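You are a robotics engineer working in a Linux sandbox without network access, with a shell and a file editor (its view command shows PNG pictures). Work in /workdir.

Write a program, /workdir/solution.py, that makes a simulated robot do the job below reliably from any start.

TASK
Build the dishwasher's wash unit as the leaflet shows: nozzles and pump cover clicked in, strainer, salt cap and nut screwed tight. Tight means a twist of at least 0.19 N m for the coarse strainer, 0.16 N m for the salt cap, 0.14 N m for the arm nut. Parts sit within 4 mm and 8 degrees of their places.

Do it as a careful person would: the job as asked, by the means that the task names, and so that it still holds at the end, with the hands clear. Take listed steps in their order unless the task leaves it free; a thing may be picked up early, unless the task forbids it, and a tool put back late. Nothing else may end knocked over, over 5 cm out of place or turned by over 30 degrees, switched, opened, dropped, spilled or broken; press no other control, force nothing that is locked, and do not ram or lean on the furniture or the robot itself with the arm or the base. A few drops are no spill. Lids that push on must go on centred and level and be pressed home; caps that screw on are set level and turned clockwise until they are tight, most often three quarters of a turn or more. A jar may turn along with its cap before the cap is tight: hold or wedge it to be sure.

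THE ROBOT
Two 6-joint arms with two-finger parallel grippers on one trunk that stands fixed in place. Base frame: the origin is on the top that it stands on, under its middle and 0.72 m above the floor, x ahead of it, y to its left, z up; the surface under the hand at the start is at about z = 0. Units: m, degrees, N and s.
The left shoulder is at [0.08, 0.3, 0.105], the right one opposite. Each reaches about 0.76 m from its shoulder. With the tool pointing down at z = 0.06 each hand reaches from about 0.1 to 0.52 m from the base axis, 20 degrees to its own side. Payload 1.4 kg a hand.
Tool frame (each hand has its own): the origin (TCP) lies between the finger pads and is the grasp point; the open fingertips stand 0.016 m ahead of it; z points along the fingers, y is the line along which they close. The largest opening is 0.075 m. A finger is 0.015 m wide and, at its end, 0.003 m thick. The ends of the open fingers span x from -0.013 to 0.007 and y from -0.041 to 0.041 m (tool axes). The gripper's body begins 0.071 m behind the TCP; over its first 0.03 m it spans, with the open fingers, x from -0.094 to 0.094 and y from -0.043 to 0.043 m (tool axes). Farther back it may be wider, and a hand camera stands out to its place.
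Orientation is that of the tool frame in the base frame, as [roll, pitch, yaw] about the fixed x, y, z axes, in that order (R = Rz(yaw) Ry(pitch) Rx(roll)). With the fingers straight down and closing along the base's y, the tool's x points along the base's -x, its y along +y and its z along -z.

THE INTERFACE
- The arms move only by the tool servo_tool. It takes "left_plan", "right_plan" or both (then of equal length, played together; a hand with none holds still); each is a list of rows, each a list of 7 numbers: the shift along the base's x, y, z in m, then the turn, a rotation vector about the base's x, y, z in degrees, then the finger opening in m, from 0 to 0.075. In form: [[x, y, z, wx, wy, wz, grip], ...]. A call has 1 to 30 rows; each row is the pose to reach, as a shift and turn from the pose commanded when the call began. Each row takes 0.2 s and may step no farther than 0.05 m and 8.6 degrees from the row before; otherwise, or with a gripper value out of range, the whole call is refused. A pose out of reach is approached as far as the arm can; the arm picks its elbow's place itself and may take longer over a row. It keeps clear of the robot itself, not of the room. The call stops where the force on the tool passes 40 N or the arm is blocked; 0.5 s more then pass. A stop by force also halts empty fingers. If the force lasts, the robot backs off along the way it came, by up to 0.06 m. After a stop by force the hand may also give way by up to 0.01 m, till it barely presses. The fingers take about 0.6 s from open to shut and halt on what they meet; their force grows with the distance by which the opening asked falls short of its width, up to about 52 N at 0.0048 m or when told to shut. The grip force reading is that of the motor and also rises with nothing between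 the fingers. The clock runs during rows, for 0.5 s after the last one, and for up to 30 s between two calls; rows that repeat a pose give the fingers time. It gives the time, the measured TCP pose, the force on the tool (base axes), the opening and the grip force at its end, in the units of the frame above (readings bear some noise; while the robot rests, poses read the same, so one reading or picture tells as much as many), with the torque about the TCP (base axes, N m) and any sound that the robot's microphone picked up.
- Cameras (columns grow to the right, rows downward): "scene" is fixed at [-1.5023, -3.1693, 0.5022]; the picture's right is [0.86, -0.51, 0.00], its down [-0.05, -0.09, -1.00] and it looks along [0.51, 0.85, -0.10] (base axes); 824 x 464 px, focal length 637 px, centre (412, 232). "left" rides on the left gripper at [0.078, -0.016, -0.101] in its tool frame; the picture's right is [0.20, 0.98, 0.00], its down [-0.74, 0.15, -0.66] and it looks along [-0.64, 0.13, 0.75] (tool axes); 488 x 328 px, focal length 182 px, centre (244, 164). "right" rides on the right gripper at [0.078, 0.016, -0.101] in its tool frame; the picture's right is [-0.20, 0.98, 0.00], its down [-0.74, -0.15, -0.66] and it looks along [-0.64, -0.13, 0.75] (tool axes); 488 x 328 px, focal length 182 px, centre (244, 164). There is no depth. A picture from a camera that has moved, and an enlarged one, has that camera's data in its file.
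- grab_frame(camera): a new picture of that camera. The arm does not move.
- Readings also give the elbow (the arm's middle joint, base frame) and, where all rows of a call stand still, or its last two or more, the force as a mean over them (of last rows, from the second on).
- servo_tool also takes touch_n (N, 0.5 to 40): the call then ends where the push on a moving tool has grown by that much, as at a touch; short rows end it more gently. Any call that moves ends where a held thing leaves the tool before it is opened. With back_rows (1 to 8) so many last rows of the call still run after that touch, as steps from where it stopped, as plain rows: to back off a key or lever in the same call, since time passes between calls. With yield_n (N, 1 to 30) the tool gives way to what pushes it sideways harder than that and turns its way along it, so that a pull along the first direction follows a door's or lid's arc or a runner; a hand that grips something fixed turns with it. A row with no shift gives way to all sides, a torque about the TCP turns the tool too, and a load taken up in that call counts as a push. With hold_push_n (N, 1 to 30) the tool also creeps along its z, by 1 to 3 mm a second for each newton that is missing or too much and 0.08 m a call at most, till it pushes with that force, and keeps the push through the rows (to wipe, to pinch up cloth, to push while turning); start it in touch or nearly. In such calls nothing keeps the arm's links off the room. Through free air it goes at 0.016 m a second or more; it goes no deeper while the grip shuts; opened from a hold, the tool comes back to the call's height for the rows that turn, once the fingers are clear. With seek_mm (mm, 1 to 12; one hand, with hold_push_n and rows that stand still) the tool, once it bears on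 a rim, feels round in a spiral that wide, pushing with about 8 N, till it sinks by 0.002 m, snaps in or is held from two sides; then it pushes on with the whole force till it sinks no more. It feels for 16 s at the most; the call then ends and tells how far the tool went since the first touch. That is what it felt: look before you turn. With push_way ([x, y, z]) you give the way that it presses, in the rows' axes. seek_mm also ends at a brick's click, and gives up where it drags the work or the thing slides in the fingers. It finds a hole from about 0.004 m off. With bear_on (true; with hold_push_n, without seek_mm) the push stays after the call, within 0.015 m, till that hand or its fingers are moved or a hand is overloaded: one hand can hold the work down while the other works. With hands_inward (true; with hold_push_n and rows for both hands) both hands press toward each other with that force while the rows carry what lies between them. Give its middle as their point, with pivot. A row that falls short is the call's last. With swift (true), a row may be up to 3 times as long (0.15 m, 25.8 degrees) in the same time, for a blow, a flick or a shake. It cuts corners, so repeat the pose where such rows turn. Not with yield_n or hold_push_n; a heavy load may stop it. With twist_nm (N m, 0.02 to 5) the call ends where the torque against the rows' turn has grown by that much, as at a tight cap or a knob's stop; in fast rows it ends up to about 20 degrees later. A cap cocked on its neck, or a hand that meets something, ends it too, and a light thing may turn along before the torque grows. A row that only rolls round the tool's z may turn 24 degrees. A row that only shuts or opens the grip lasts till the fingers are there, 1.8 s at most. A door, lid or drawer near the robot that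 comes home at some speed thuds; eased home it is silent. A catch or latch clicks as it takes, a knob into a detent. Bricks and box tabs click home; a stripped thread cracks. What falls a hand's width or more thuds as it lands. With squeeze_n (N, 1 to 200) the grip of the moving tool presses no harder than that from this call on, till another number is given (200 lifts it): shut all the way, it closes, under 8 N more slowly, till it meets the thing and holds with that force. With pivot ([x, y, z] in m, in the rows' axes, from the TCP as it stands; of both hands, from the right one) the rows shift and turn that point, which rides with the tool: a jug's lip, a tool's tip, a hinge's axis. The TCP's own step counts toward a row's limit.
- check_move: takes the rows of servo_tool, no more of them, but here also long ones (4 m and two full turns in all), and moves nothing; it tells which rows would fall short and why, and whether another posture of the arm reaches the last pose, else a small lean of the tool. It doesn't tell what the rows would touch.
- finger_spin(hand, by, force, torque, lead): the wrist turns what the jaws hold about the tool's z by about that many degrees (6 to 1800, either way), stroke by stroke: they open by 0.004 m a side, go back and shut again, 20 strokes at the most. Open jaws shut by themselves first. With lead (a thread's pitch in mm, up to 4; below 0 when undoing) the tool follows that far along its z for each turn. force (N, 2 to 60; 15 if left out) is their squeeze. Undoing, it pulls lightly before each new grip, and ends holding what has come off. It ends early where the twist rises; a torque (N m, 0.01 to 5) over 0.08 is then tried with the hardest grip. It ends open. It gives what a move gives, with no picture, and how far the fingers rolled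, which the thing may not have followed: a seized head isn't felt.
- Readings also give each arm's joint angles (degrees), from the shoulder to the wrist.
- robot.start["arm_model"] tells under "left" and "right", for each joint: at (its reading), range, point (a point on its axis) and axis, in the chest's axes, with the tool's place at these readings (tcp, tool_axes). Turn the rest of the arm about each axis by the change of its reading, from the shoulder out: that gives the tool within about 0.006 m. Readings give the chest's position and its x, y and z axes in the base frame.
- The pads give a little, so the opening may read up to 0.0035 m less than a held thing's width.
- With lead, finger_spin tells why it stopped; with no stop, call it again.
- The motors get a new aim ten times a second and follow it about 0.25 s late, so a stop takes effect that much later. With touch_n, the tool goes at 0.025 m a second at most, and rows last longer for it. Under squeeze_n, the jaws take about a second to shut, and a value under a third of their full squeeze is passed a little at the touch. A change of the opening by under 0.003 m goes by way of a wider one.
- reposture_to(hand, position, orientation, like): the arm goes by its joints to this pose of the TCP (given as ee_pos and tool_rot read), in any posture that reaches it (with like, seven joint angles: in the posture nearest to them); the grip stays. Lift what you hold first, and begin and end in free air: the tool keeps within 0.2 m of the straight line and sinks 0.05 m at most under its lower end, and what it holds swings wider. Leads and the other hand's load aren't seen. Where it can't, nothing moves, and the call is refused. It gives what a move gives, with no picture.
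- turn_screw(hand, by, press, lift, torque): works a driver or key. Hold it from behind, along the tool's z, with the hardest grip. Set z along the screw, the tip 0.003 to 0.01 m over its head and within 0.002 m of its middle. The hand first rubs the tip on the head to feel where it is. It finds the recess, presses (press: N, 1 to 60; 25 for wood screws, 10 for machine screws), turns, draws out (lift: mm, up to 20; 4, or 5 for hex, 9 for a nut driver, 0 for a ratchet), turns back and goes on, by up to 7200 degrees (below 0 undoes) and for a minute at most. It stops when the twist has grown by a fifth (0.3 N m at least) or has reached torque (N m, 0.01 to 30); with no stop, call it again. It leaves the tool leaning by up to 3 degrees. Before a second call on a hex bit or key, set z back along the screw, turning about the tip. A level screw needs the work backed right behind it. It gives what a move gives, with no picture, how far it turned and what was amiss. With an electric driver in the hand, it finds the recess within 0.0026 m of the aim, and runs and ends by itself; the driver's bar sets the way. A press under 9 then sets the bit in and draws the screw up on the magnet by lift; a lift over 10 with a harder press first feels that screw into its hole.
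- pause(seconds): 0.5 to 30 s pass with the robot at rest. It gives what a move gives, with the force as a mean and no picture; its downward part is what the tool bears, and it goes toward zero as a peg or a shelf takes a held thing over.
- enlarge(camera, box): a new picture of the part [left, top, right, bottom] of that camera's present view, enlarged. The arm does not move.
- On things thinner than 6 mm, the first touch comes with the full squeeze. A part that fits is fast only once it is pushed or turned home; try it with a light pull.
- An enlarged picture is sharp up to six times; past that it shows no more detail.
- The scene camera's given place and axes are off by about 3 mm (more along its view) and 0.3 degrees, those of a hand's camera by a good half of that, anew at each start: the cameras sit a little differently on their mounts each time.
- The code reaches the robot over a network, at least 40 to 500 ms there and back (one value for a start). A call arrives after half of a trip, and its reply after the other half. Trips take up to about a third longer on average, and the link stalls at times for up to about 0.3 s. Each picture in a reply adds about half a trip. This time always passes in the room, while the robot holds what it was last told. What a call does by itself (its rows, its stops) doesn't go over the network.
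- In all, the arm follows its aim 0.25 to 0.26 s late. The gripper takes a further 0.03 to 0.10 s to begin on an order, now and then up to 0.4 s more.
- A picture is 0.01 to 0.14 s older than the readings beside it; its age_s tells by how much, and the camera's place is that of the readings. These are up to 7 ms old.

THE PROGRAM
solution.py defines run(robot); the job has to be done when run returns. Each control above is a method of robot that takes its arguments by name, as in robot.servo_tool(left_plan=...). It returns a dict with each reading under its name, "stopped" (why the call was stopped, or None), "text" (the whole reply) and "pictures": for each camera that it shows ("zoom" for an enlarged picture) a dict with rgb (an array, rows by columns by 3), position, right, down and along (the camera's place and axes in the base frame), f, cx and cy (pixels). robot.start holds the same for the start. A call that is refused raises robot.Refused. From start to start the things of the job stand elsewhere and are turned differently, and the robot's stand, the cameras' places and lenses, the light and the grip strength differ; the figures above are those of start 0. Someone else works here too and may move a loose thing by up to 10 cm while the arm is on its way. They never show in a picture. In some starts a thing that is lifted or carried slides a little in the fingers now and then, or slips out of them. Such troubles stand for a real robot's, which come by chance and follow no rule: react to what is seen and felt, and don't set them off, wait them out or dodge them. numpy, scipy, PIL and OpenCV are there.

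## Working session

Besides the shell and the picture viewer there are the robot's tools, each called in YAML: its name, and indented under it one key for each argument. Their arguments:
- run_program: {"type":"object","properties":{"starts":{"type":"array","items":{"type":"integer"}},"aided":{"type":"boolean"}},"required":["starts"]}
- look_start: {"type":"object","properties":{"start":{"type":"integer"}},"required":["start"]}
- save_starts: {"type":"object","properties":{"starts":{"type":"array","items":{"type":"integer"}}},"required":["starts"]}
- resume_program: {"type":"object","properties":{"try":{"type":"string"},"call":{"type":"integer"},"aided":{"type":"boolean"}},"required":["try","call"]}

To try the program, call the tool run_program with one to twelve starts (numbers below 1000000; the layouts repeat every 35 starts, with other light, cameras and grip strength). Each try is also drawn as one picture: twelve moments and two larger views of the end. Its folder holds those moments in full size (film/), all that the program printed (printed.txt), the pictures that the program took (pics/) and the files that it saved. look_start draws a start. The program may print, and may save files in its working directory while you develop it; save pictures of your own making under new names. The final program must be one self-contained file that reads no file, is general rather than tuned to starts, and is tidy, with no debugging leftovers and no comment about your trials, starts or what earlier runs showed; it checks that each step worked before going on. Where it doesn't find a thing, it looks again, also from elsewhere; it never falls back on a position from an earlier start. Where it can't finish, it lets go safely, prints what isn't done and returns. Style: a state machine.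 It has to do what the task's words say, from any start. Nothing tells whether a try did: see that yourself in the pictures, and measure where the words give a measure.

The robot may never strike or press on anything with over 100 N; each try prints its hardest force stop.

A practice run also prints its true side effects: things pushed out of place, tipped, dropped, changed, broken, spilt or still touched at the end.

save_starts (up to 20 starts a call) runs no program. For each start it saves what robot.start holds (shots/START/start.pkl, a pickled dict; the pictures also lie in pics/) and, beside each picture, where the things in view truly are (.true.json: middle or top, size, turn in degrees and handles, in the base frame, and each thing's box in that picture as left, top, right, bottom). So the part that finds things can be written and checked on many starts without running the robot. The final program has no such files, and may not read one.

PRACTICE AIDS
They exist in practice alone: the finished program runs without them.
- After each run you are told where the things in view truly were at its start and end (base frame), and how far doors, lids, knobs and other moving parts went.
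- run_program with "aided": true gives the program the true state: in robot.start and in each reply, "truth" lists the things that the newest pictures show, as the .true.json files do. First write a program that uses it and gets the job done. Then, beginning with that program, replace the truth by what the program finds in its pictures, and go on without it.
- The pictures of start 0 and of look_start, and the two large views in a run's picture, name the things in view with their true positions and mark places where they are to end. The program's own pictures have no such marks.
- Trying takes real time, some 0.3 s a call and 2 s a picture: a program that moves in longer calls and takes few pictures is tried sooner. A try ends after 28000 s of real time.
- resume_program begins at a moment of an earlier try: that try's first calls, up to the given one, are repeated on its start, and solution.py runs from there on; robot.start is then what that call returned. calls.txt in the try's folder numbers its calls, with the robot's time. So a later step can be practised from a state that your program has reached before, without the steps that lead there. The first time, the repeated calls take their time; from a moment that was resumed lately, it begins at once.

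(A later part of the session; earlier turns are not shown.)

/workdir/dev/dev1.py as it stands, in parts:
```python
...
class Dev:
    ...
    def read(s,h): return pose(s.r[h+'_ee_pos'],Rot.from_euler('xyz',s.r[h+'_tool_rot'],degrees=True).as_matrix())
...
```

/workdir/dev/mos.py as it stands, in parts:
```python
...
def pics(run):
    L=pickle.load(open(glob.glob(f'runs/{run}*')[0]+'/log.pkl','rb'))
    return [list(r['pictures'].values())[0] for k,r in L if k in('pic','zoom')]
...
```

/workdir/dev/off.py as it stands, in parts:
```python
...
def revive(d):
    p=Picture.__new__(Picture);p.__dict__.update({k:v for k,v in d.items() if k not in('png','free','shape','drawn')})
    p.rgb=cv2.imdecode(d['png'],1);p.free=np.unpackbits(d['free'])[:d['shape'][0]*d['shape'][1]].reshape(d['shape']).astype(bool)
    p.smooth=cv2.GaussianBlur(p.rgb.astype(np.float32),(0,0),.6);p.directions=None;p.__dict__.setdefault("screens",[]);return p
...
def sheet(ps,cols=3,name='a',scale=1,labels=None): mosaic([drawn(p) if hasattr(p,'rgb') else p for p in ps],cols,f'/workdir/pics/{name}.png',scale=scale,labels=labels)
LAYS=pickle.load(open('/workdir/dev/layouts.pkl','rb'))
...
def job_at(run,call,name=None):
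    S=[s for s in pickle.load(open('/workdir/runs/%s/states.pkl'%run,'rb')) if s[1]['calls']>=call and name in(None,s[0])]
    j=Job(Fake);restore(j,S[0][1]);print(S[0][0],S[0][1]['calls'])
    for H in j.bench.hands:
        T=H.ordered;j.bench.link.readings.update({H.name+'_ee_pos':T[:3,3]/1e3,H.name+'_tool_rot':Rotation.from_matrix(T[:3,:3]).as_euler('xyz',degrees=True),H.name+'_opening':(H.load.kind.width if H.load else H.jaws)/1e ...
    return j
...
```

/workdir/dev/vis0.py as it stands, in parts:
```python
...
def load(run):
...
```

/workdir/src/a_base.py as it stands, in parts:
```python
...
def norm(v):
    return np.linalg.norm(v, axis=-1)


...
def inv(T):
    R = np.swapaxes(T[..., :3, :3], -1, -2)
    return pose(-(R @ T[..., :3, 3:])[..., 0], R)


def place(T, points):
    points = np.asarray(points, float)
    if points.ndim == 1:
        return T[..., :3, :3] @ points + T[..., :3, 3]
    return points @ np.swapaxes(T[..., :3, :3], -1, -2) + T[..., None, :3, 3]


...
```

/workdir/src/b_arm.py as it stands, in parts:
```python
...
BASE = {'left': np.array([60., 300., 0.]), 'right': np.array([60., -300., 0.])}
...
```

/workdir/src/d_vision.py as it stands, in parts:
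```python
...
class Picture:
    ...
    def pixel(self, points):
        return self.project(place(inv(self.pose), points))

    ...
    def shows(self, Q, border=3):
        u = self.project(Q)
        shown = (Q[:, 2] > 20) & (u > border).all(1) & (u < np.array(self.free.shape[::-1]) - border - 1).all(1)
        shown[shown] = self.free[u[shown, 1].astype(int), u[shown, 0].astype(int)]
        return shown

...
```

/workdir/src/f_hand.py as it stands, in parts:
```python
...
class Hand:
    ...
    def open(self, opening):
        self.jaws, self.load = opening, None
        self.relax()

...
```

run_program:
  starts: [40,43,45,46,48,49,56,62,63,65,87,76]

```text
start 40: the program ran to its end; ended at 1200 s after 906 calls; force stops 0; side effects: none; picture: runs/044_start40/film.png
truly, at the start (base frame, m): sump plate middle [0.292, -0.129, 0.062], turned 89.0 degrees; pump impeller middle [0.385, 0.258, 0.022], turned -98.0 degrees; mesh sleeve middle [0.492, 0.331, 0.02], turned -111.0 degrees; bearing ring middle [0.4, -0.39, 0.02], turned -90.0 degrees; wash arm middle [0.504, -0.123, 0.019], turned -88.0 degrees; thrust washer middle [0.4, -0.48, 0.018], turned -90.0 degrees; pump cover middle [0.324, 0.391, 0.017], turned 65.0 degrees; coarse strainer middle [0.272, 0.208, 0.038], turned 37.0 degrees; salt cap middle [0.553, 0.16, 0.011], turned -115.0 degrees; arm nut middle [0.198, -0.609, 0.011], turned 19.0 degrees; spray nozzle middle [0.514, -0.458, 0.011], turned 51.0 degrees; spray nozzle middle [0.457, -0.367, 0.019], turned 175.0 degrees; spray nozzle middle [0.365, -0.297, 0.011], turned 137.0 degrees; spray nozzle middle [0.387, -0.567, 0.011], turned -66.0 degrees; drive nozzle middle [0.531, -0.506, 0.011], turned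 -40.0 degrees; sump board middle [0.38, 0.185, 0.012], turned -90.0 degrees
truly, at the end (base frame, m): sump plate middle [0.289, -0.126, 0.062], turned 85.0 degrees; mesh sleeve middle [0.322, -0.211, 0.042], turned 149.0 degrees; arm pillar middle [0.288, -0.126, 0.053], turned 21.0 degrees; bearing ring middle [0.288, -0.126, 0.088], turned -2.0 degrees; wash arm middle [0.289, -0.126, 0.099], turned -96.0 degrees; thrust washer middle [0.288, -0.126, 0.108], turned 115.0 degrees; pump cover middle [0.234, -0.196, 0.039], turned -63.0 degrees; coarse strainer middle [0.322, -0.211, 0.054], turned 124.0 degrees; salt cap middle [0.335, -0.047, 0.033], turned -98.0 degrees; arm nut middle [0.289, -0.126, 0.121], turned -80.0 degrees; spray nozzle middle [0.294, -0.078, 0.11], turned 60.0 degrees; spray nozzle middle [0.301, -0.002, 0.109], turned 109.0 degrees; spray nozzle middle [0.28, -0.211, 0.11], turned -148.0 degrees; drive nozzle middle [0.272, -0.287, 0.11], turned -100.0 degrees; spray nozzle middle [0.283, -0.174, 0.109], turned 174.0 degrees; spray nozzle middle [0.276, -0.249, 0.11], turned -141.0 degrees
The wash unit is built.
built 19 calls 906 cpu 179 real 09:23 2836
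271|382 TROUBLE the pump cover is not where it was 0.01
587|835 BACK OFF spray nozzle 1 118.33 -0.90
607|855 BACK OFF spray nozzle 2 119.22 -1.10
624|874 BACK OFF spray nozzle 3 117.51 0.50
703|972 BACK OFF spray nozzle 1 120.00 -0.50
780|1075 BACK OFF drive nozzle 1 119.20 0.40
797|1090 BACK OFF drive nozzle 2 118.58 0.20
815|1106 BACK OFF drive nozzle 3 119.00 0.00

start 43: the program ran to its end; ended at 1463 s after 850 calls; force stops 0; side effects: none; picture: runs/044_start43/film.png
truly, at the start (base frame, m): sump plate middle [0.215, -0.044, 0.062], turned -169.0 degrees; pump impeller middle [0.43, 0.065, 0.014], turned 21.0 degrees; mesh sleeve middle [0.578, 0.348, 0.02], turned -16.0 degrees; arm pillar middle [0.316, 0.12, 0.031], turned -140.0 degrees; bearing ring middle [0.405, -0.285, 0.02], turned -88.0 degrees; wash arm middle [0.51, -0.017, 0.019], turned -88.0 degrees; thrust washer middle [0.408, -0.375, 0.018], turned -88.0 degrees; pump cover middle [0.375, 0.207, 0.025], turned -43.0 degrees; salt cap middle [0.374, 0.413, 0.015], turned -130.0 degrees; arm nut middle [0.148, -0.484, 0.011], turned 71.0 degrees; spray nozzle middle [0.554, -0.27, 0.011], turned 33.0 degrees; spray nozzle middle [0.43, -0.443, 0.011], turned 96.0 degrees; drive nozzle middle [0.441, -0.242, 0.019], turned -38.0 degrees; drive nozzle middle [0.429, -0.034, 0.011], turned -76.0 degrees; sump board middle [0.38, 0.285, 0.012], turned -90.0 degrees; nozzle board middle [0.387, -0.331, 0.01], turned -88.0 degrees
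truly, at the end (base frame, m): sump plate middle [0.213, -0.045, 0.062], turned -172.0 degrees; check valve middle [0.146, -0.103, 0.039], turned -124.0 degrees; mesh sleeve middle [0.289, 0.007, 0.042], turned -117.0 degrees; arm pillar middle [0.213, -0.045, 0.053], turned -145.0 degrees; wash arm middle [0.213, -0.045, 0.099], turned -170.0 degrees; thrust washer middle [0.213, -0.045, 0.108], turned 67.0 degrees; pump cover middle [0.295, -0.081, 0.039], turned -42.0 degrees; coarse strainer middle [0.289, 0.007, 0.054], turned 45.0 degrees; salt cap middle [0.126, -0.018, 0.033], turned 55.0 degrees; arm nut middle [0.213, -0.045, 0.121], turned -31.0 degrees; spray nozzle middle [0.336, -0.024, 0.109], turned -66.0 degrees; spray nozzle middle [0.091, -0.066, 0.11], turned 156.0 degrees; spray nozzle middle [0.261, -0.037, 0.109], turned 55.0 degrees; drive nozzle middle [0.054, -0.073, 0.109], turned -139.0 degrees; spray nozzle middle [0.129, -0.06, 0.11], turned -159.0 degrees; spray nozzle middle [0.298, -0.03, 0.109], turned -45.0 degrees
The wash unit is built.
built 19 calls 850 cpu 190 real 09:22 3062
407|694 TROUBLE the thrust washer is not where it was 0.19
774|1346 BACK OFF drive nozzle 1 120.25 -1.20
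792|1369 BACK OFF drive nozzle 2 118.94 0.00
812|1395 BACK OFF drive nozzle 3 117.73 -1.00

start 45: the program ran to its end; ended at 1368 s after 961 calls; force stops 0; side effects: none; picture: runs/044_start45/film.png
truly, at the start (base frame, m): sump plate middle [0.307, 0.181, 0.062], turned 175.0 degrees; pump impeller middle [0.43, 0.382, 0.022], turned 28.0 degrees; mesh sleeve middle [0.55, 0.623, 0.02], turned -155.0 degrees; arm pillar middle [0.504, 0.419, 0.039], turned 91.0 degrees; bearing ring middle [0.4, -0.09, 0.02], turned -90.0 degrees; wash arm middle [0.495, 0.17, 0.019], turned -90.0 degrees; thrust washer middle [0.4, -0.18, 0.018], turned -90.0 degrees; pump cover middle [0.235, 0.583, 0.021], turned -34.0 degrees; coarse strainer middle [0.402, 0.661, 0.03], turned -171.0 degrees; salt cap middle [0.162, 0.392, 0.011], turned -180.0 degrees; arm nut middle [0.496, -0.188, 0.019], turned -146.0 degrees; spray nozzle middle [0.398, -0.265, 0.011], turned 173.0 degrees; drive nozzle middle [0.473, -0.25, 0.011], turned 113.0 degrees; spray nozzle middle [0.439, -0.119, 0.019], turned -28.0 degrees; tall hoop middle [0.3, -0.39, 0.064], turned -90.0 degrees; cutlery holder middle [0.43, -0.435, 0.051], turned 0.0 degrees
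truly, at the end (base frame, m): sump plate middle [0.308, 0.184, 0.062], turned 173.0 degrees; check valve middle [0.228, 0.146, 0.039], turned 29.0 degrees; mesh sleeve middle [0.395, 0.214, 0.042], turned 103.0 degrees; arm pillar middle [0.309, 0.185, 0.053], turned 74.0 degrees; wash arm middle [0.309, 0.184, 0.099], turned -10.0 degrees; pump cover middle [0.377, 0.127, 0.039], turned -131.0 degrees; coarse strainer middle [0.395, 0.214, 0.054], turned -48.0 degrees; arm nut middle [0.308, 0.184, 0.121], turned -115.0 degrees; spray nozzle middle [0.356, 0.176, 0.11], turned 46.0 degrees; spray nozzle middle [0.393, 0.169, 0.11], turned 116.0 degrees; spray nozzle middle [0.431, 0.162, 0.11], turned 65.0 degrees; drive nozzle middle [0.468, 0.156, 0.109], turned -144.0 degrees; tall hoop middle [0.3, -0.39, 0.064], turned -90.0 degrees; tall hoop middle [0.3, -0.492, 0.064], turned -90.0 degrees; low hoop middle [0.3, -0.424, 0.048], turned -90.0 degrees; low hoop middle [0.3, -0.458, 0.048], turned -90.0 degrees
The wash unit is built.
built 19 calls 961 cpu 181 real 09:23 3117
642|934 BACK OFF spray nozzle 1 115.40 -1.00
661|958 BACK OFF spray nozzle 2 118.36 -0.50
686|988 BACK OFF spray nozzle 3 118.12 -0.90
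732|1050 BACK OFF spray nozzle 1 119.91 -1.90
741|1062 BACK OFF spray nozzle 2 121.52 -1.30
858|1221 BACK OFF drive nozzle 1 118.86 -0.70
929|1324 BACK OFF drive nozzle 1 118.92 -0.70

start 46: the program ran to its end; ended at 991 s after 741 calls; force stops 0; side effects: none; picture: runs/044_start46/film.png
truly, at the start (base frame, m): sump plate middle [0.28, -0.041, 0.062], turned -91.0 degrees; check valve middle [0.311, 0.364, 0.023], turned 161.0 degrees; mesh sleeve middle [0.242, 0.323, 0.028], turned 152.0 degrees; arm pillar middle [0.532, 0.266, 0.031], turned 56.0 degrees; bearing ring middle [0.35, -0.29, 0.02], turned -90.0 degrees; wash arm middle [0.445, -0.03, 0.019], turned -90.0 degrees; thrust washer middle [0.35, -0.38, 0.018], turned -90.0 degrees; pump cover middle [0.125, 0.079, 0.017], turned 41.0 degrees; coarse strainer middle [0.433, 0.364, 0.038], turned -177.0 degrees; salt cap middle [0.381, 0.281, 0.019], turned 147.0 degrees; arm nut middle [0.138, -0.386, 0.011], turned 88.0 degrees; drive nozzle middle [0.467, -0.295, 0.011], turned 9.0 degrees; spray nozzle middle [0.321, -0.481, 0.011], turned -30.0 degrees; spray nozzle middle [0.516, -0.341, 0.011], turned -54.0 degrees; sump board middle [0.339, 0.276, 0.012], turned -88.0 degrees; nozzle board middle [0.33, -0.335, 0.01], turned -90.0 degrees
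truly, at the end (base frame, m): sump plate middle [0.277, -0.041, 0.062], turned -93.0 degrees; arm pillar middle [0.277, -0.041, 0.053], turned -12.0 degrees; wash arm middle [0.277, -0.041, 0.099], turned -93.0 degrees; pump cover middle [0.328, 0.031, 0.039], turned 76.0 degrees; salt cap middle [0.233, -0.121, 0.033], turned 108.0 degrees; arm nut middle [0.138, -0.386, 0.011], turned 88.0 degrees; drive nozzle middle [0.467, -0.295, 0.011], turned 9.0 degrees; spray nozzle middle [0.321, -0.481, 0.011], turned -30.0 degrees; spray nozzle middle [0.516, -0.341, 0.011], turned -54.0 degrees; tall hoop middle [0.25, -0.59, 0.064], turned -90.0 degrees; sump board middle [0.339, 0.276, 0.012], turned -88.0 degrees; nozzle board middle [0.33, -0.335, 0.01], turned -90.0 degrees; low hoop middle [0.25, -0.624, 0.048], turned -90.0 degrees; low hoop middle [0.25, -0.658, 0.048], turned -90.0 degrees; cutlery holder middle [0.38, -0.635, 0.051], turned 0.0 degrees; tall hoop middle [0.25, -0.692, 0.064], turned -90.0 degrees
Not done: arm nut, spray nozzle, spray nozzle, spray nozzle, spray nozzle, spray nozzle, spray nozzle, drive nozzle, drive nozzle (no arm nut is to be found).
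built 10 calls 741 cpu 203 real 09:23 1657
186|251 BACK OFF salt cap 1 49.56 -0.50

start 48: the program ran to its end; ended at 1354 s after 836 calls; force stops 0; side effects: none; picture: runs/044_start48/film.png
truly, at the start (base frame, m): sump plate middle [0.332, -0.127, 0.062], turned -95.0 degrees; mesh sleeve middle [0.473, 0.284, 0.028], turned -67.0 degrees; arm pillar middle [0.217, 0.138, 0.031], turned -10.0 degrees; bearing ring middle [0.417, -0.399, 0.02], turned -92.0 degrees; wash arm middle [0.486, -0.139, 0.019], turned -93.0 degrees; thrust washer middle [0.415, -0.489, 0.018], turned -92.0 degrees; pump cover middle [0.373, 0.284, 0.025], turned -112.0 degrees; coarse strainer middle [0.374, 0.093, 0.038], turned 64.0 degrees; salt cap middle [0.601, 0.089, 0.011], turned 11.0 degrees; arm nut middle [0.205, -0.499, 0.011], turned -12.0 degrees; spray nozzle middle [0.347, -0.55, 0.011], turned 150.0 degrees; spray nozzle middle [0.477, -0.54, 0.019], turned 132.0 degrees; sump board middle [0.38, 0.185, 0.012], turned -90.0 degrees; nozzle board middle [0.396, -0.443, 0.01], turned -92.0 degrees; arm rest middle [0.486, -0.139, 0.006], turned -93.0 degrees; wash unit leaflet middle [0.673, -0.223, 0.133], turned -87.0 degrees
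truly, at the end (base frame, m): sump plate middle [0.329, -0.126, 0.062], turned -98.0 degrees; mesh sleeve middle [0.3, -0.04, 0.042], turned -87.0 degrees; arm pillar middle [0.329, -0.126, 0.053], turned -51.0 degrees; wash arm middle [0.329, -0.126, 0.099], turned -96.0 degrees; thrust washer middle [0.33, -0.126, 0.108], turned 106.0 degrees; pump cover middle [0.387, -0.058, 0.039], turned -116.0 degrees; coarse strainer middle [0.301, -0.04, 0.054], turned -150.0 degrees; salt cap middle [0.279, -0.202, 0.033], turned -9.0 degrees; arm nut middle [0.329, -0.126, 0.121], turned 112.0 degrees; spray nozzle middle [0.321, -0.212, 0.109], turned 26.0 degrees; spray nozzle middle [0.342, -0.003, 0.109], turned -177.0 degrees; drive nozzle middle [0.346, 0.035, 0.109], turned -85.0 degrees; spray nozzle middle [0.338, -0.041, 0.109], turned -81.0 degrees; spray nozzle middle [0.317, -0.25, 0.109], turned 172.0 degrees; spray nozzle middle [0.334, -0.078, 0.109], turned -153.0 degrees; drive nozzle middle [0.313, -0.288, 0.109], turned -51.0 degrees
The wash unit is built.
built 19 calls 836 cpu 184 real 09:23 2799
576|937 BACK OFF spray nozzle 1 119.39 -0.80
725|1184 BACK OFF spray nozzle 1 119.76 -0.90
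777|1263 BACK OFF drive nozzle 1 117.45 -0.70

start 49: the program ran to its end; ended at 1494 s after 876 calls; force stops 0; side effects: none; picture: runs/044_start49/film.png
truly, at the start (base frame, m): sump plate middle [0.319, 0.19, 0.062], turned 87.0 degrees; mesh sleeve middle [0.268, 0.502, 0.028], turned 79.0 degrees; bearing ring middle [0.39, -0.082, 0.02], turned -90.0 degrees; wash arm middle [0.471, 0.183, 0.019], turned -89.0 degrees; thrust washer middle [0.391, -0.172, 0.018], turned -90.0 degrees; pump cover middle [0.394, 0.666, 0.017], turned 69.0 degrees; coarse strainer middle [0.559, 0.508, 0.03], turned -160.0 degrees; spray nozzle middle [0.39, -0.256, 0.011], turned -163.0 degrees; spray nozzle middle [0.527, -0.125, 0.011], turned -172.0 degrees; spray nozzle middle [0.477, -0.192, 0.019], turned -25.0 degrees; spray nozzle middle [0.459, -0.068, 0.019], turned 178.0 degrees; spray nozzle middle [0.318, -0.259, 0.011], turned -112.0 degrees; drive nozzle middle [0.544, 0.018, 0.011], turned -46.0 degrees; tall hoop middle [0.3, -0.39, 0.064], turned -90.0 degrees; cutlery holder middle [0.43, -0.435, 0.051], turned 0.0 degrees; low hoop middle [0.3, -0.424, 0.048], turned -90.0 degrees
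truly, at the end (base frame, m): sump plate middle [0.323, 0.192, 0.062], turned 84.0 degrees; mesh sleeve middle [0.355, 0.107, 0.042], turned -1.0 degrees; wash arm middle [0.323, 0.192, 0.099], turned 84.0 degrees; pump cover middle [0.268, 0.122, 0.039], turned -22.0 degrees; salt cap middle [0.371, 0.269, 0.033], turned 113.0 degrees; spray nozzle middle [0.332, 0.277, 0.109], turned -74.0 degrees; spray nozzle middle [0.337, 0.315, 0.109], turned 100.0 degrees; drive nozzle middle [0.34, 0.352, 0.109], turned 15.0 degrees; tall hoop middle [0.3, -0.39, 0.064], turned -90.0 degrees; tall hoop middle [0.3, -0.492, 0.064], turned -90.0 degrees; low hoop middle [0.3, -0.424, 0.048], turned -90.0 degrees; low hoop middle [0.3, -0.458, 0.048], turned -90.0 degrees; tall hoop middle [0.3, -0.526, 0.064], turned -90.0 degrees; low hoop middle [0.3, -0.56, 0.048], turned -90.0 degrees; hoop board middle [0.355, -0.475, 0.016], turned -90.0 degrees; cutlery holder middle [0.43, -0.435, 0.051], turned 0.0 degrees
The wash unit is built.
built 19 calls 876 cpu 311 real 09:23 3046
102|174 TROUBLE the pump impeller is not where it was 0.00
437|742 TROUBLE the thrust washer is not where it was 0.19
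592|1056 BACK OFF spray nozzle 1 122.50 0.00
648|1140 TROUBLE GRIP the spray nozzle slipped out
729|1281 BACK OFF spray nozzle 1 120.59 0.20

start 56: the program ran to its end; ended at 1508 s after 924 calls; force stops 0; side effects: none; picture: runs/044_start56/film.png
truly, at the start (base frame, m): sump plate middle [0.292, -0.065, 0.062], turned 178.0 degrees; check valve middle [0.375, 0.166, 0.023], turned 42.0 degrees; pump impeller middle [0.285, 0.446, 0.014], turned -146.0 degrees; mesh sleeve middle [0.122, 0.117, 0.024], turned 46.0 degrees; arm pillar middle [0.317, 0.149, 0.039], turned -105.0 degrees; bearing ring middle [0.4, -0.29, 0.02], turned -90.0 degrees; wash arm middle [0.493, -0.003, 0.019], turned -88.0 degrees; thrust washer middle [0.4, -0.38, 0.018], turned -90.0 degrees; pump cover middle [0.486, 0.351, 0.017], turned -107.0 degrees; coarse strainer middle [0.383, 0.242, 0.038], turned -82.0 degrees; salt cap middle [0.247, 0.107, 0.019], turned -105.0 degrees; arm nut middle [0.512, -0.329, 0.016], turned 29.0 degrees; spray nozzle middle [0.31, -0.227, 0.011], turned 171.0 degrees; spray nozzle middle [0.294, -0.423, 0.019], turned 82.0 degrees; drive nozzle middle [0.568, -0.337, 0.011], turned 149.0 degrees; spray nozzle middle [0.46, -0.241, 0.019], turned 52.0 degrees
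truly, at the end (base frame, m): sump plate middle [0.29, -0.056, 0.062], turned 173.0 degrees; check valve middle [0.21, -0.095, 0.039], turned -24.0 degrees; mesh sleeve middle [0.377, -0.027, 0.042], turned -62.0 degrees; wash arm middle [0.29, -0.056, 0.099], turned -7.0 degrees; thrust washer middle [0.291, -0.056, 0.108], turned -4.0 degrees; pump cover middle [0.359, -0.113, 0.039], turned -173.0 degrees; coarse strainer middle [0.377, -0.027, 0.054], turned 48.0 degrees; salt cap middle [0.214, -0.006, 0.033], turned -14.0 degrees; arm nut middle [0.29, -0.056, 0.121], turned 116.0 degrees; spray nozzle middle [0.338, -0.062, 0.109], turned -166.0 degrees; spray nozzle middle [0.414, -0.071, 0.109], turned -83.0 degrees; spray nozzle middle [0.376, -0.067, 0.109], turned 67.0 degrees; drive nozzle middle [0.451, -0.076, 0.109], turned 146.0 degrees; spray nozzle middle [0.205, -0.046, 0.109], turned 112.0 degrees; spray nozzle middle [0.243, -0.05, 0.11], turned -20.0 degrees; spray nozzle middle [0.167, -0.041, 0.109], turned 94.0 degrees
The wash unit is built.
built 19 calls 924 cpu 174 real 09:22 3223
111|205 TROUBLE the pump impeller is not where it was 0.00
724|1226 BACK OFF spray nozzle 1 120.65 -0.30
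742|1253 BACK OFF spray nozzle 2 119.99 0.10
791|1323 BACK OFF drive nozzle 1 119.48 1.50
808|1343 BACK OFF drive nozzle 2 118.59 -0.70
870|1429 BACK OFF drive nozzle 1 119.77 -0.90
890|1459 BACK OFF drive nozzle 2 118.28 -0.90

start 62: the program ran to its end; ended at 1122 s after 800 calls; force stops 0; side effects: none; picture: runs/044_start62/film.png
truly, at the start (base frame, m): sump plate middle [0.271, 0.007, 0.062], turned -56.0 degrees; check valve middle [0.431, 0.28, 0.023], turned 24.0 degrees; pump impeller middle [0.363, 0.466, 0.022], turned -83.0 degrees; mesh sleeve middle [0.274, 0.492, 0.025], turned 11.0 degrees; arm pillar middle [0.248, 0.205, 0.031], turned 96.0 degrees; bearing ring middle [0.4, -0.24, 0.02], turned -90.0 degrees; wash arm middle [0.469, 0.031, 0.019], turned -88.0 degrees; thrust washer middle [0.4, -0.33, 0.018], turned -90.0 degrees; pump cover middle [0.466, 0.365, 0.025], turned 173.0 degrees; coarse strainer middle [0.432, 0.47, 0.038], turned -64.0 degrees; salt cap middle [0.334, 0.257, 0.017], turned -126.0 degrees; arm nut middle [0.457, -0.341, 0.019], turned -15.0 degrees; spray nozzle middle [0.416, -0.423, 0.011], turned 16.0 degrees; spray nozzle middle [0.448, -0.256, 0.019], turned -128.0 degrees; spray nozzle middle [0.522, -0.336, 0.011], turned 162.0 degrees; nozzle board middle [0.38, -0.285, 0.01], turned -90.0 degrees
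truly, at the end (base frame, m): sump plate middle [0.268, 0.006, 0.062], turned -59.0 degrees; mesh sleeve middle [0.191, 0.055, 0.042], turned -146.0 degrees; arm pillar middle [0.268, 0.006, 0.053], turned 50.0 degrees; wash arm middle [0.268, 0.006, 0.099], turned -63.0 degrees; thrust washer middle [0.268, 0.007, 0.108], turned 110.0 degrees; pump cover middle [0.27, 0.095, 0.039], turned 177.0 degrees; coarse strainer middle [0.191, 0.055, 0.054], turned -145.0 degrees; salt cap middle [0.277, -0.085, 0.033], turned -43.0 degrees; arm nut middle [0.268, 0.006, 0.121], turned 81.0 degrees; spray nozzle middle [0.212, 0.117, 0.109], turned 115.0 degrees; spray nozzle middle [0.307, -0.07, 0.109], turned -100.0 degrees; spray nozzle middle [0.246, 0.049, 0.109], turned -136.0 degrees; spray nozzle middle [0.324, -0.104, 0.11], turned -76.0 degrees; spray nozzle middle [0.229, 0.083, 0.109], turned -107.0 degrees; drive nozzle middle [0.194, 0.151, 0.109], turned 68.0 degrees; tall hoop middle [0.3, -0.54, 0.064], turned -90.0 degrees
The wash unit is built.
built 19 calls 800 cpu 159 real 09:23 2457
167|234 BACK OFF salt cap 1 48.67 -1.20
177|247 BACK OFF salt cap 2 46.94 -0.50
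580|844 BACK OFF spray nozzle 1 118.65 -0.40
624|893 BACK OFF spray nozzle 1 118.39 -1.00

start 63: the program ran to its end; ended at 1248 s after 842 calls; force stops 0; side effects: none; picture: runs/044_start63/film.png
truly, at the start (base frame, m): sump plate middle [0.328, -0.014, 0.062], turned -93.0 degrees; check valve middle [0.383, 0.36, 0.023], turned -26.0 degrees; pump impeller middle [0.551, 0.339, 0.014], turned 165.0 degrees; mesh sleeve middle [0.284, 0.48, 0.02], turned -164.0 degrees; arm pillar middle [0.395, 0.261, 0.039], turned -37.0 degrees; bearing ring middle [0.4, -0.29, 0.02], turned -90.0 degrees; wash arm middle [0.508, -0.018, 0.019], turned -87.0 degrees; thrust washer middle [0.4, -0.38, 0.018], turned -90.0 degrees; pump cover middle [0.163, 0.12, 0.017], turned -105.0 degrees; salt cap middle [0.481, 0.266, 0.019], turned -118.0 degrees; arm nut middle [0.356, -0.23, 0.016], turned 13.0 degrees; spray nozzle middle [0.472, -0.268, 0.019], turned 129.0 degrees; spray nozzle middle [0.513, -0.364, 0.011], turned 12.0 degrees; spray nozzle middle [0.321, -0.491, 0.011], turned -37.0 degrees; spray nozzle middle [0.533, -0.233, 0.011], turned 166.0 degrees; spray nozzle middle [0.421, -0.225, 0.011], turned 54.0 degrees
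truly, at the end (base frame, m): sump plate middle [0.326, -0.015, 0.062], turned -97.0 degrees; check valve middle [0.364, -0.096, 0.039], turned -38.0 degrees; arm pillar middle [0.326, -0.015, 0.053], turned -86.0 degrees; wash arm middle [0.326, -0.015, 0.099], turned -98.0 degrees; pump cover middle [0.383, 0.053, 0.039], turned -104.0 degrees; coarse strainer middle [0.296, 0.071, 0.054], turned -157.0 degrees; salt cap middle [0.276, -0.092, 0.033], turned -97.0 degrees; arm nut middle [0.326, -0.015, 0.121], turned 49.0 degrees; spray nozzle middle [0.32, -0.063, 0.11], turned 75.0 degrees; spray nozzle middle [0.314, -0.101, 0.109], turned 90.0 degrees; drive nozzle middle [0.348, 0.145, 0.11], turned 60.0 degrees; spray nozzle middle [0.343, 0.108, 0.109], turned -165.0 degrees; tall hoop middle [0.3, -0.59, 0.064], turned -90.0 degrees; sump board middle [0.38, 0.285, 0.012], turned -90.0 degrees; nozzle board middle [0.38, -0.335, 0.01], turned -90.0 degrees; low hoop middle [0.3, -0.624, 0.048], turned -90.0 degrees
The wash unit is built.
built 19 calls 842 cpu 228 real 09:23 2763
532|778 TROUBLE the spray nozzle is not where it was 0.00
602|870 TROUBLE GRIP the spray nozzle slipped out
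757|1139 BACK OFF drive nozzle 1 119.12 0.20
810|1206 BACK OFF drive nozzle 1 119.94 -0.30

start 65: the program ran to its end; ended at 1646 s after 937 calls; force stops 0; side effects: none; picture: runs/044_start65/film.png
truly, at the start (base frame, m): sump plate middle [0.293, -0.106, 0.062], turned 76.0 degrees; mesh sleeve middle [0.545, 0.348, 0.02], turned 175.0 degrees; bearing ring middle [0.4, -0.39, 0.02], turned -90.0 degrees; wash arm middle [0.475, -0.143, 0.019], turned -92.0 degrees; thrust washer middle [0.4, -0.48, 0.018], turned -90.0 degrees; pump cover middle [0.375, 0.106, 0.025], turned 71.0 degrees; coarse strainer middle [0.122, 0.11, 0.03], turned 135.0 degrees; salt cap middle [0.353, 0.212, 0.019], turned 161.0 degrees; arm nut middle [0.415, -0.593, 0.011], turned 178.0 degrees; spray nozzle middle [0.528, -0.48, 0.011], turned -137.0 degrees; drive nozzle middle [0.386, -0.289, 0.011], turned -51.0 degrees; spray nozzle middle [0.445, -0.381, 0.019], turned -159.0 degrees; sump board middle [0.38, 0.185, 0.012], turned -90.0 degrees; nozzle board middle [0.38, -0.435, 0.01], turned -90.0 degrees; arm rest middle [0.475, -0.143, 0.006], turned -92.0 degrees; wash unit leaflet middle [0.653, -0.109, 0.133], turned -94.0 degrees
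truly, at the end (base frame, m): sump plate middle [0.289, -0.1, 0.062], turned 71.0 degrees; check valve middle [0.267, -0.014, 0.039], turned -85.0 degrees; mesh sleeve middle [0.3, -0.191, 0.042], turned 124.0 degrees; arm pillar middle [0.289, -0.1, 0.053], turned -166.0 degrees; wash arm middle [0.289, -0.1, 0.099], turned -109.0 degrees; thrust washer middle [0.289, -0.1, 0.108], turned 56.0 degrees; pump cover middle [0.219, -0.156, 0.039], turned 32.0 degrees; coarse strainer middle [0.3, -0.191, 0.054], turned -129.0 degrees; salt cap middle [0.353, -0.035, 0.033], turned -160.0 degrees; arm nut middle [0.289, -0.1, 0.121], turned 18.0 degrees; spray nozzle middle [0.249, -0.217, 0.109], turned 146.0 degrees; spray nozzle middle [0.304, -0.054, 0.109], turned 180.0 degrees; spray nozzle middle [0.316, -0.019, 0.11], turned -79.0 degrees; spray nozzle middle [0.273, -0.146, 0.109], turned 80.0 degrees; spray nozzle middle [0.328, 0.018, 0.109], turned -16.0 degrees; spray nozzle middle [0.261, -0.182, 0.109], turned -120.0 degrees
The wash unit is built.
built 19 calls 937 cpu 192 real 09:22 3399
94|186 BACK OFF mesh sleeve 1 47.19 -0.90
535|989 BACK OFF spray nozzle 1 118.73 -1.60
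605|1100 BACK OFF spray nozzle 1 118.65 -0.70
652|1174 BACK OFF spray nozzle 1 118.49 -0.30
728|1314 BACK OFF spray nozzle 1 119.58 -1.80
770|1381 BACK OFF drive nozzle 1 119.23 -0.80
786|1402 BACK OFF drive nozzle 2 119.06 -0.30
802|1422 BACK OFF drive nozzle 3 119.34 -0.90

start 87: the program ran to its end; ended at 1817 s after 1108 calls; force stops 0; side effects: none; picture: runs/044_start87/film.png
truly, at the start (base frame, m): sump plate middle [0.297, 0.08, 0.062], turned -87.0 degrees; check valve middle [0.422, 0.461, 0.023], turned -9.0 degrees; mesh sleeve middle [0.24, 0.376, 0.028], turned 95.0 degrees; arm pillar middle [0.382, 0.283, 0.039], turned -102.0 degrees; bearing ring middle [0.35, -0.19, 0.02], turned -90.0 degrees; wash arm middle [0.447, 0.062, 0.019], turned -92.0 degrees; thrust washer middle [0.35, -0.28, 0.018], turned -90.0 degrees; coarse strainer middle [0.338, 0.402, 0.038], turned 128.0 degrees; salt cap middle [0.294, 0.549, 0.011], turned 6.0 degrees; spray nozzle middle [0.417, -0.338, 0.011], turned -76.0 degrees; spray nozzle middle [0.504, -0.276, 0.007], turned 75.0 degrees; drive nozzle middle [0.321, -0.349, 0.011], turned 179.0 degrees; sump board middle [0.342, 0.374, 0.012], turned -91.0 degrees; nozzle board middle [0.33, -0.235, 0.01], turned -90.0 degrees; tall hoop middle [0.25, -0.49, 0.064], turned -90.0 degrees; cutlery holder middle [0.38, -0.535, 0.051], turned 0.0 degrees
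truly, at the end (base frame, m): sump plate middle [0.297, 0.08, 0.062], turned -88.0 degrees; mesh sleeve middle [0.255, 0.161, 0.042], turned -22.0 degrees; arm pillar middle [0.297, 0.08, 0.053], turned -139.0 degrees; wash arm middle [0.297, 0.08, 0.099], turned -87.0 degrees; thrust washer middle [0.297, 0.08, 0.108], turned 121.0 degrees; pump cover middle [0.342, 0.157, 0.039], turned -49.0 degrees; coarse strainer middle [0.254, 0.161, 0.054], turned -144.0 degrees; salt cap middle [0.259, -0.003, 0.033], turned -28.0 degrees; arm nut middle [0.297, 0.08, 0.121], turned -168.0 degrees; spray nozzle middle [0.294, 0.128, 0.109], turned -10.0 degrees; spray nozzle middle [0.303, -0.044, 0.11], turned 63.0 degrees; spray nozzle middle [0.299, 0.032, 0.109], turned -4.0 degrees; drive nozzle middle [0.289, 0.242, 0.109], turned -147.0 degrees; spray nozzle middle [0.291, 0.204, 0.109], turned -131.0 degrees; spray nozzle middle [0.301, -0.006, 0.11], turned 86.0 degrees; spray nozzle middle [0.293, 0.166, 0.109], turned -133.0 degrees
The wash unit is built.
built 19 calls 1108 cpu 355 real 09:22 3942
276|446 BACK OFF pump cover 1 43.28 -1.20
286|460 BACK OFF pump cover 2 44.86 -0.60
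294|472 BACK OFF pump cover 3 45.01 -1.20
671|1066 BACK OFF spray nozzle 1 119.35 -0.50
710|1133 TROUBLE CARRY the right hand cannot get there
808|1356 TROUBLE GRIP the fingers met something on their way down
878|1486 BACK OFF spray nozzle 1 117.55 -0.60
894|1508 BACK OFF spray nozzle 2 118.52 0.00

start 76: the program ran to its end; ended at 1229 s after 843 calls; force stops 0; side effects: none; picture: runs/044_start76/film.png
truly, at the start (base frame, m): sump plate middle [0.243, 0.108, 0.062], turned 19.0 degrees; mesh sleeve middle [0.544, 0.559, 0.02], turned 124.0 degrees; arm pillar middle [0.552, 0.282, 0.014], turned 84.0 degrees; bearing ring middle [0.41, -0.179, 0.02], turned -87.0 degrees; wash arm middle [0.498, 0.084, 0.019], turned 86.0 degrees; thrust washer middle [0.414, -0.268, 0.018], turned -87.0 degrees; pump cover middle [0.206, 0.358, 0.017], turned -19.0 degrees; coarse strainer middle [0.351, 0.512, 0.033], turned 63.0 degrees; salt cap middle [0.444, 0.434, 0.019], turned 119.0 degrees; spray nozzle middle [0.394, -0.133, 0.019], turned 80.0 degrees; spray nozzle middle [0.421, -0.308, 0.019], turned 124.0 degrees; drive nozzle middle [0.495, -0.255, 0.019], turned 34.0 degrees; spray nozzle middle [0.465, -0.354, 0.011], turned 136.0 degrees; spray nozzle middle [0.5, -0.168, 0.019], turned 133.0 degrees; drive nozzle middle [0.341, -0.374, 0.011], turned -50.0 degrees; nozzle board middle [0.392, -0.224, 0.01], turned -87.0 degrees
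truly, at the end (base frame, m): sump plate middle [0.244, 0.108, 0.062], turned 18.0 degrees; check valve middle [0.3, 0.177, 0.039], turned 23.0 degrees; wash arm middle [0.245, 0.107, 0.099], turned -163.0 degrees; pump cover middle [0.158, 0.13, 0.039], turned -91.0 degrees; salt cap middle [0.335, 0.095, 0.033], turned -109.0 degrees; arm nut middle [0.244, 0.108, 0.121], turned 142.0 degrees; spray nozzle middle [0.291, 0.122, 0.11], turned 130.0 degrees; spray nozzle middle [0.327, 0.133, 0.109], turned 121.0 degrees; spray nozzle middle [0.363, 0.144, 0.109], turned 155.0 degrees; drive nozzle middle [0.399, 0.155, 0.109], turned 84.0 degrees; tall hoop middle [0.3, -0.49, 0.064], turned -90.0 degrees; low hoop middle [0.3, -0.524, 0.048], turned -90.0 degrees; low hoop middle [0.3, -0.558, 0.048], turned -90.0 degrees; tall hoop middle [0.3, -0.592, 0.064], turned -90.0 degrees; sump board middle [0.38, 0.385, 0.012], turned -90.0 degrees; tall hoop middle [0.3, -0.626, 0.064], turned -90.0 degrees
The wash unit is built.
built 19 calls 843 cpu 249 real 09:23 2648
219|305 TROUBLE the coarse strainer is not where it was 0.00
694|1018 TROUBLE GRIP the fingers met something on their way down
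739|1098 TROUBLE LINE_UP the spray nozzle cannot be lined up
```

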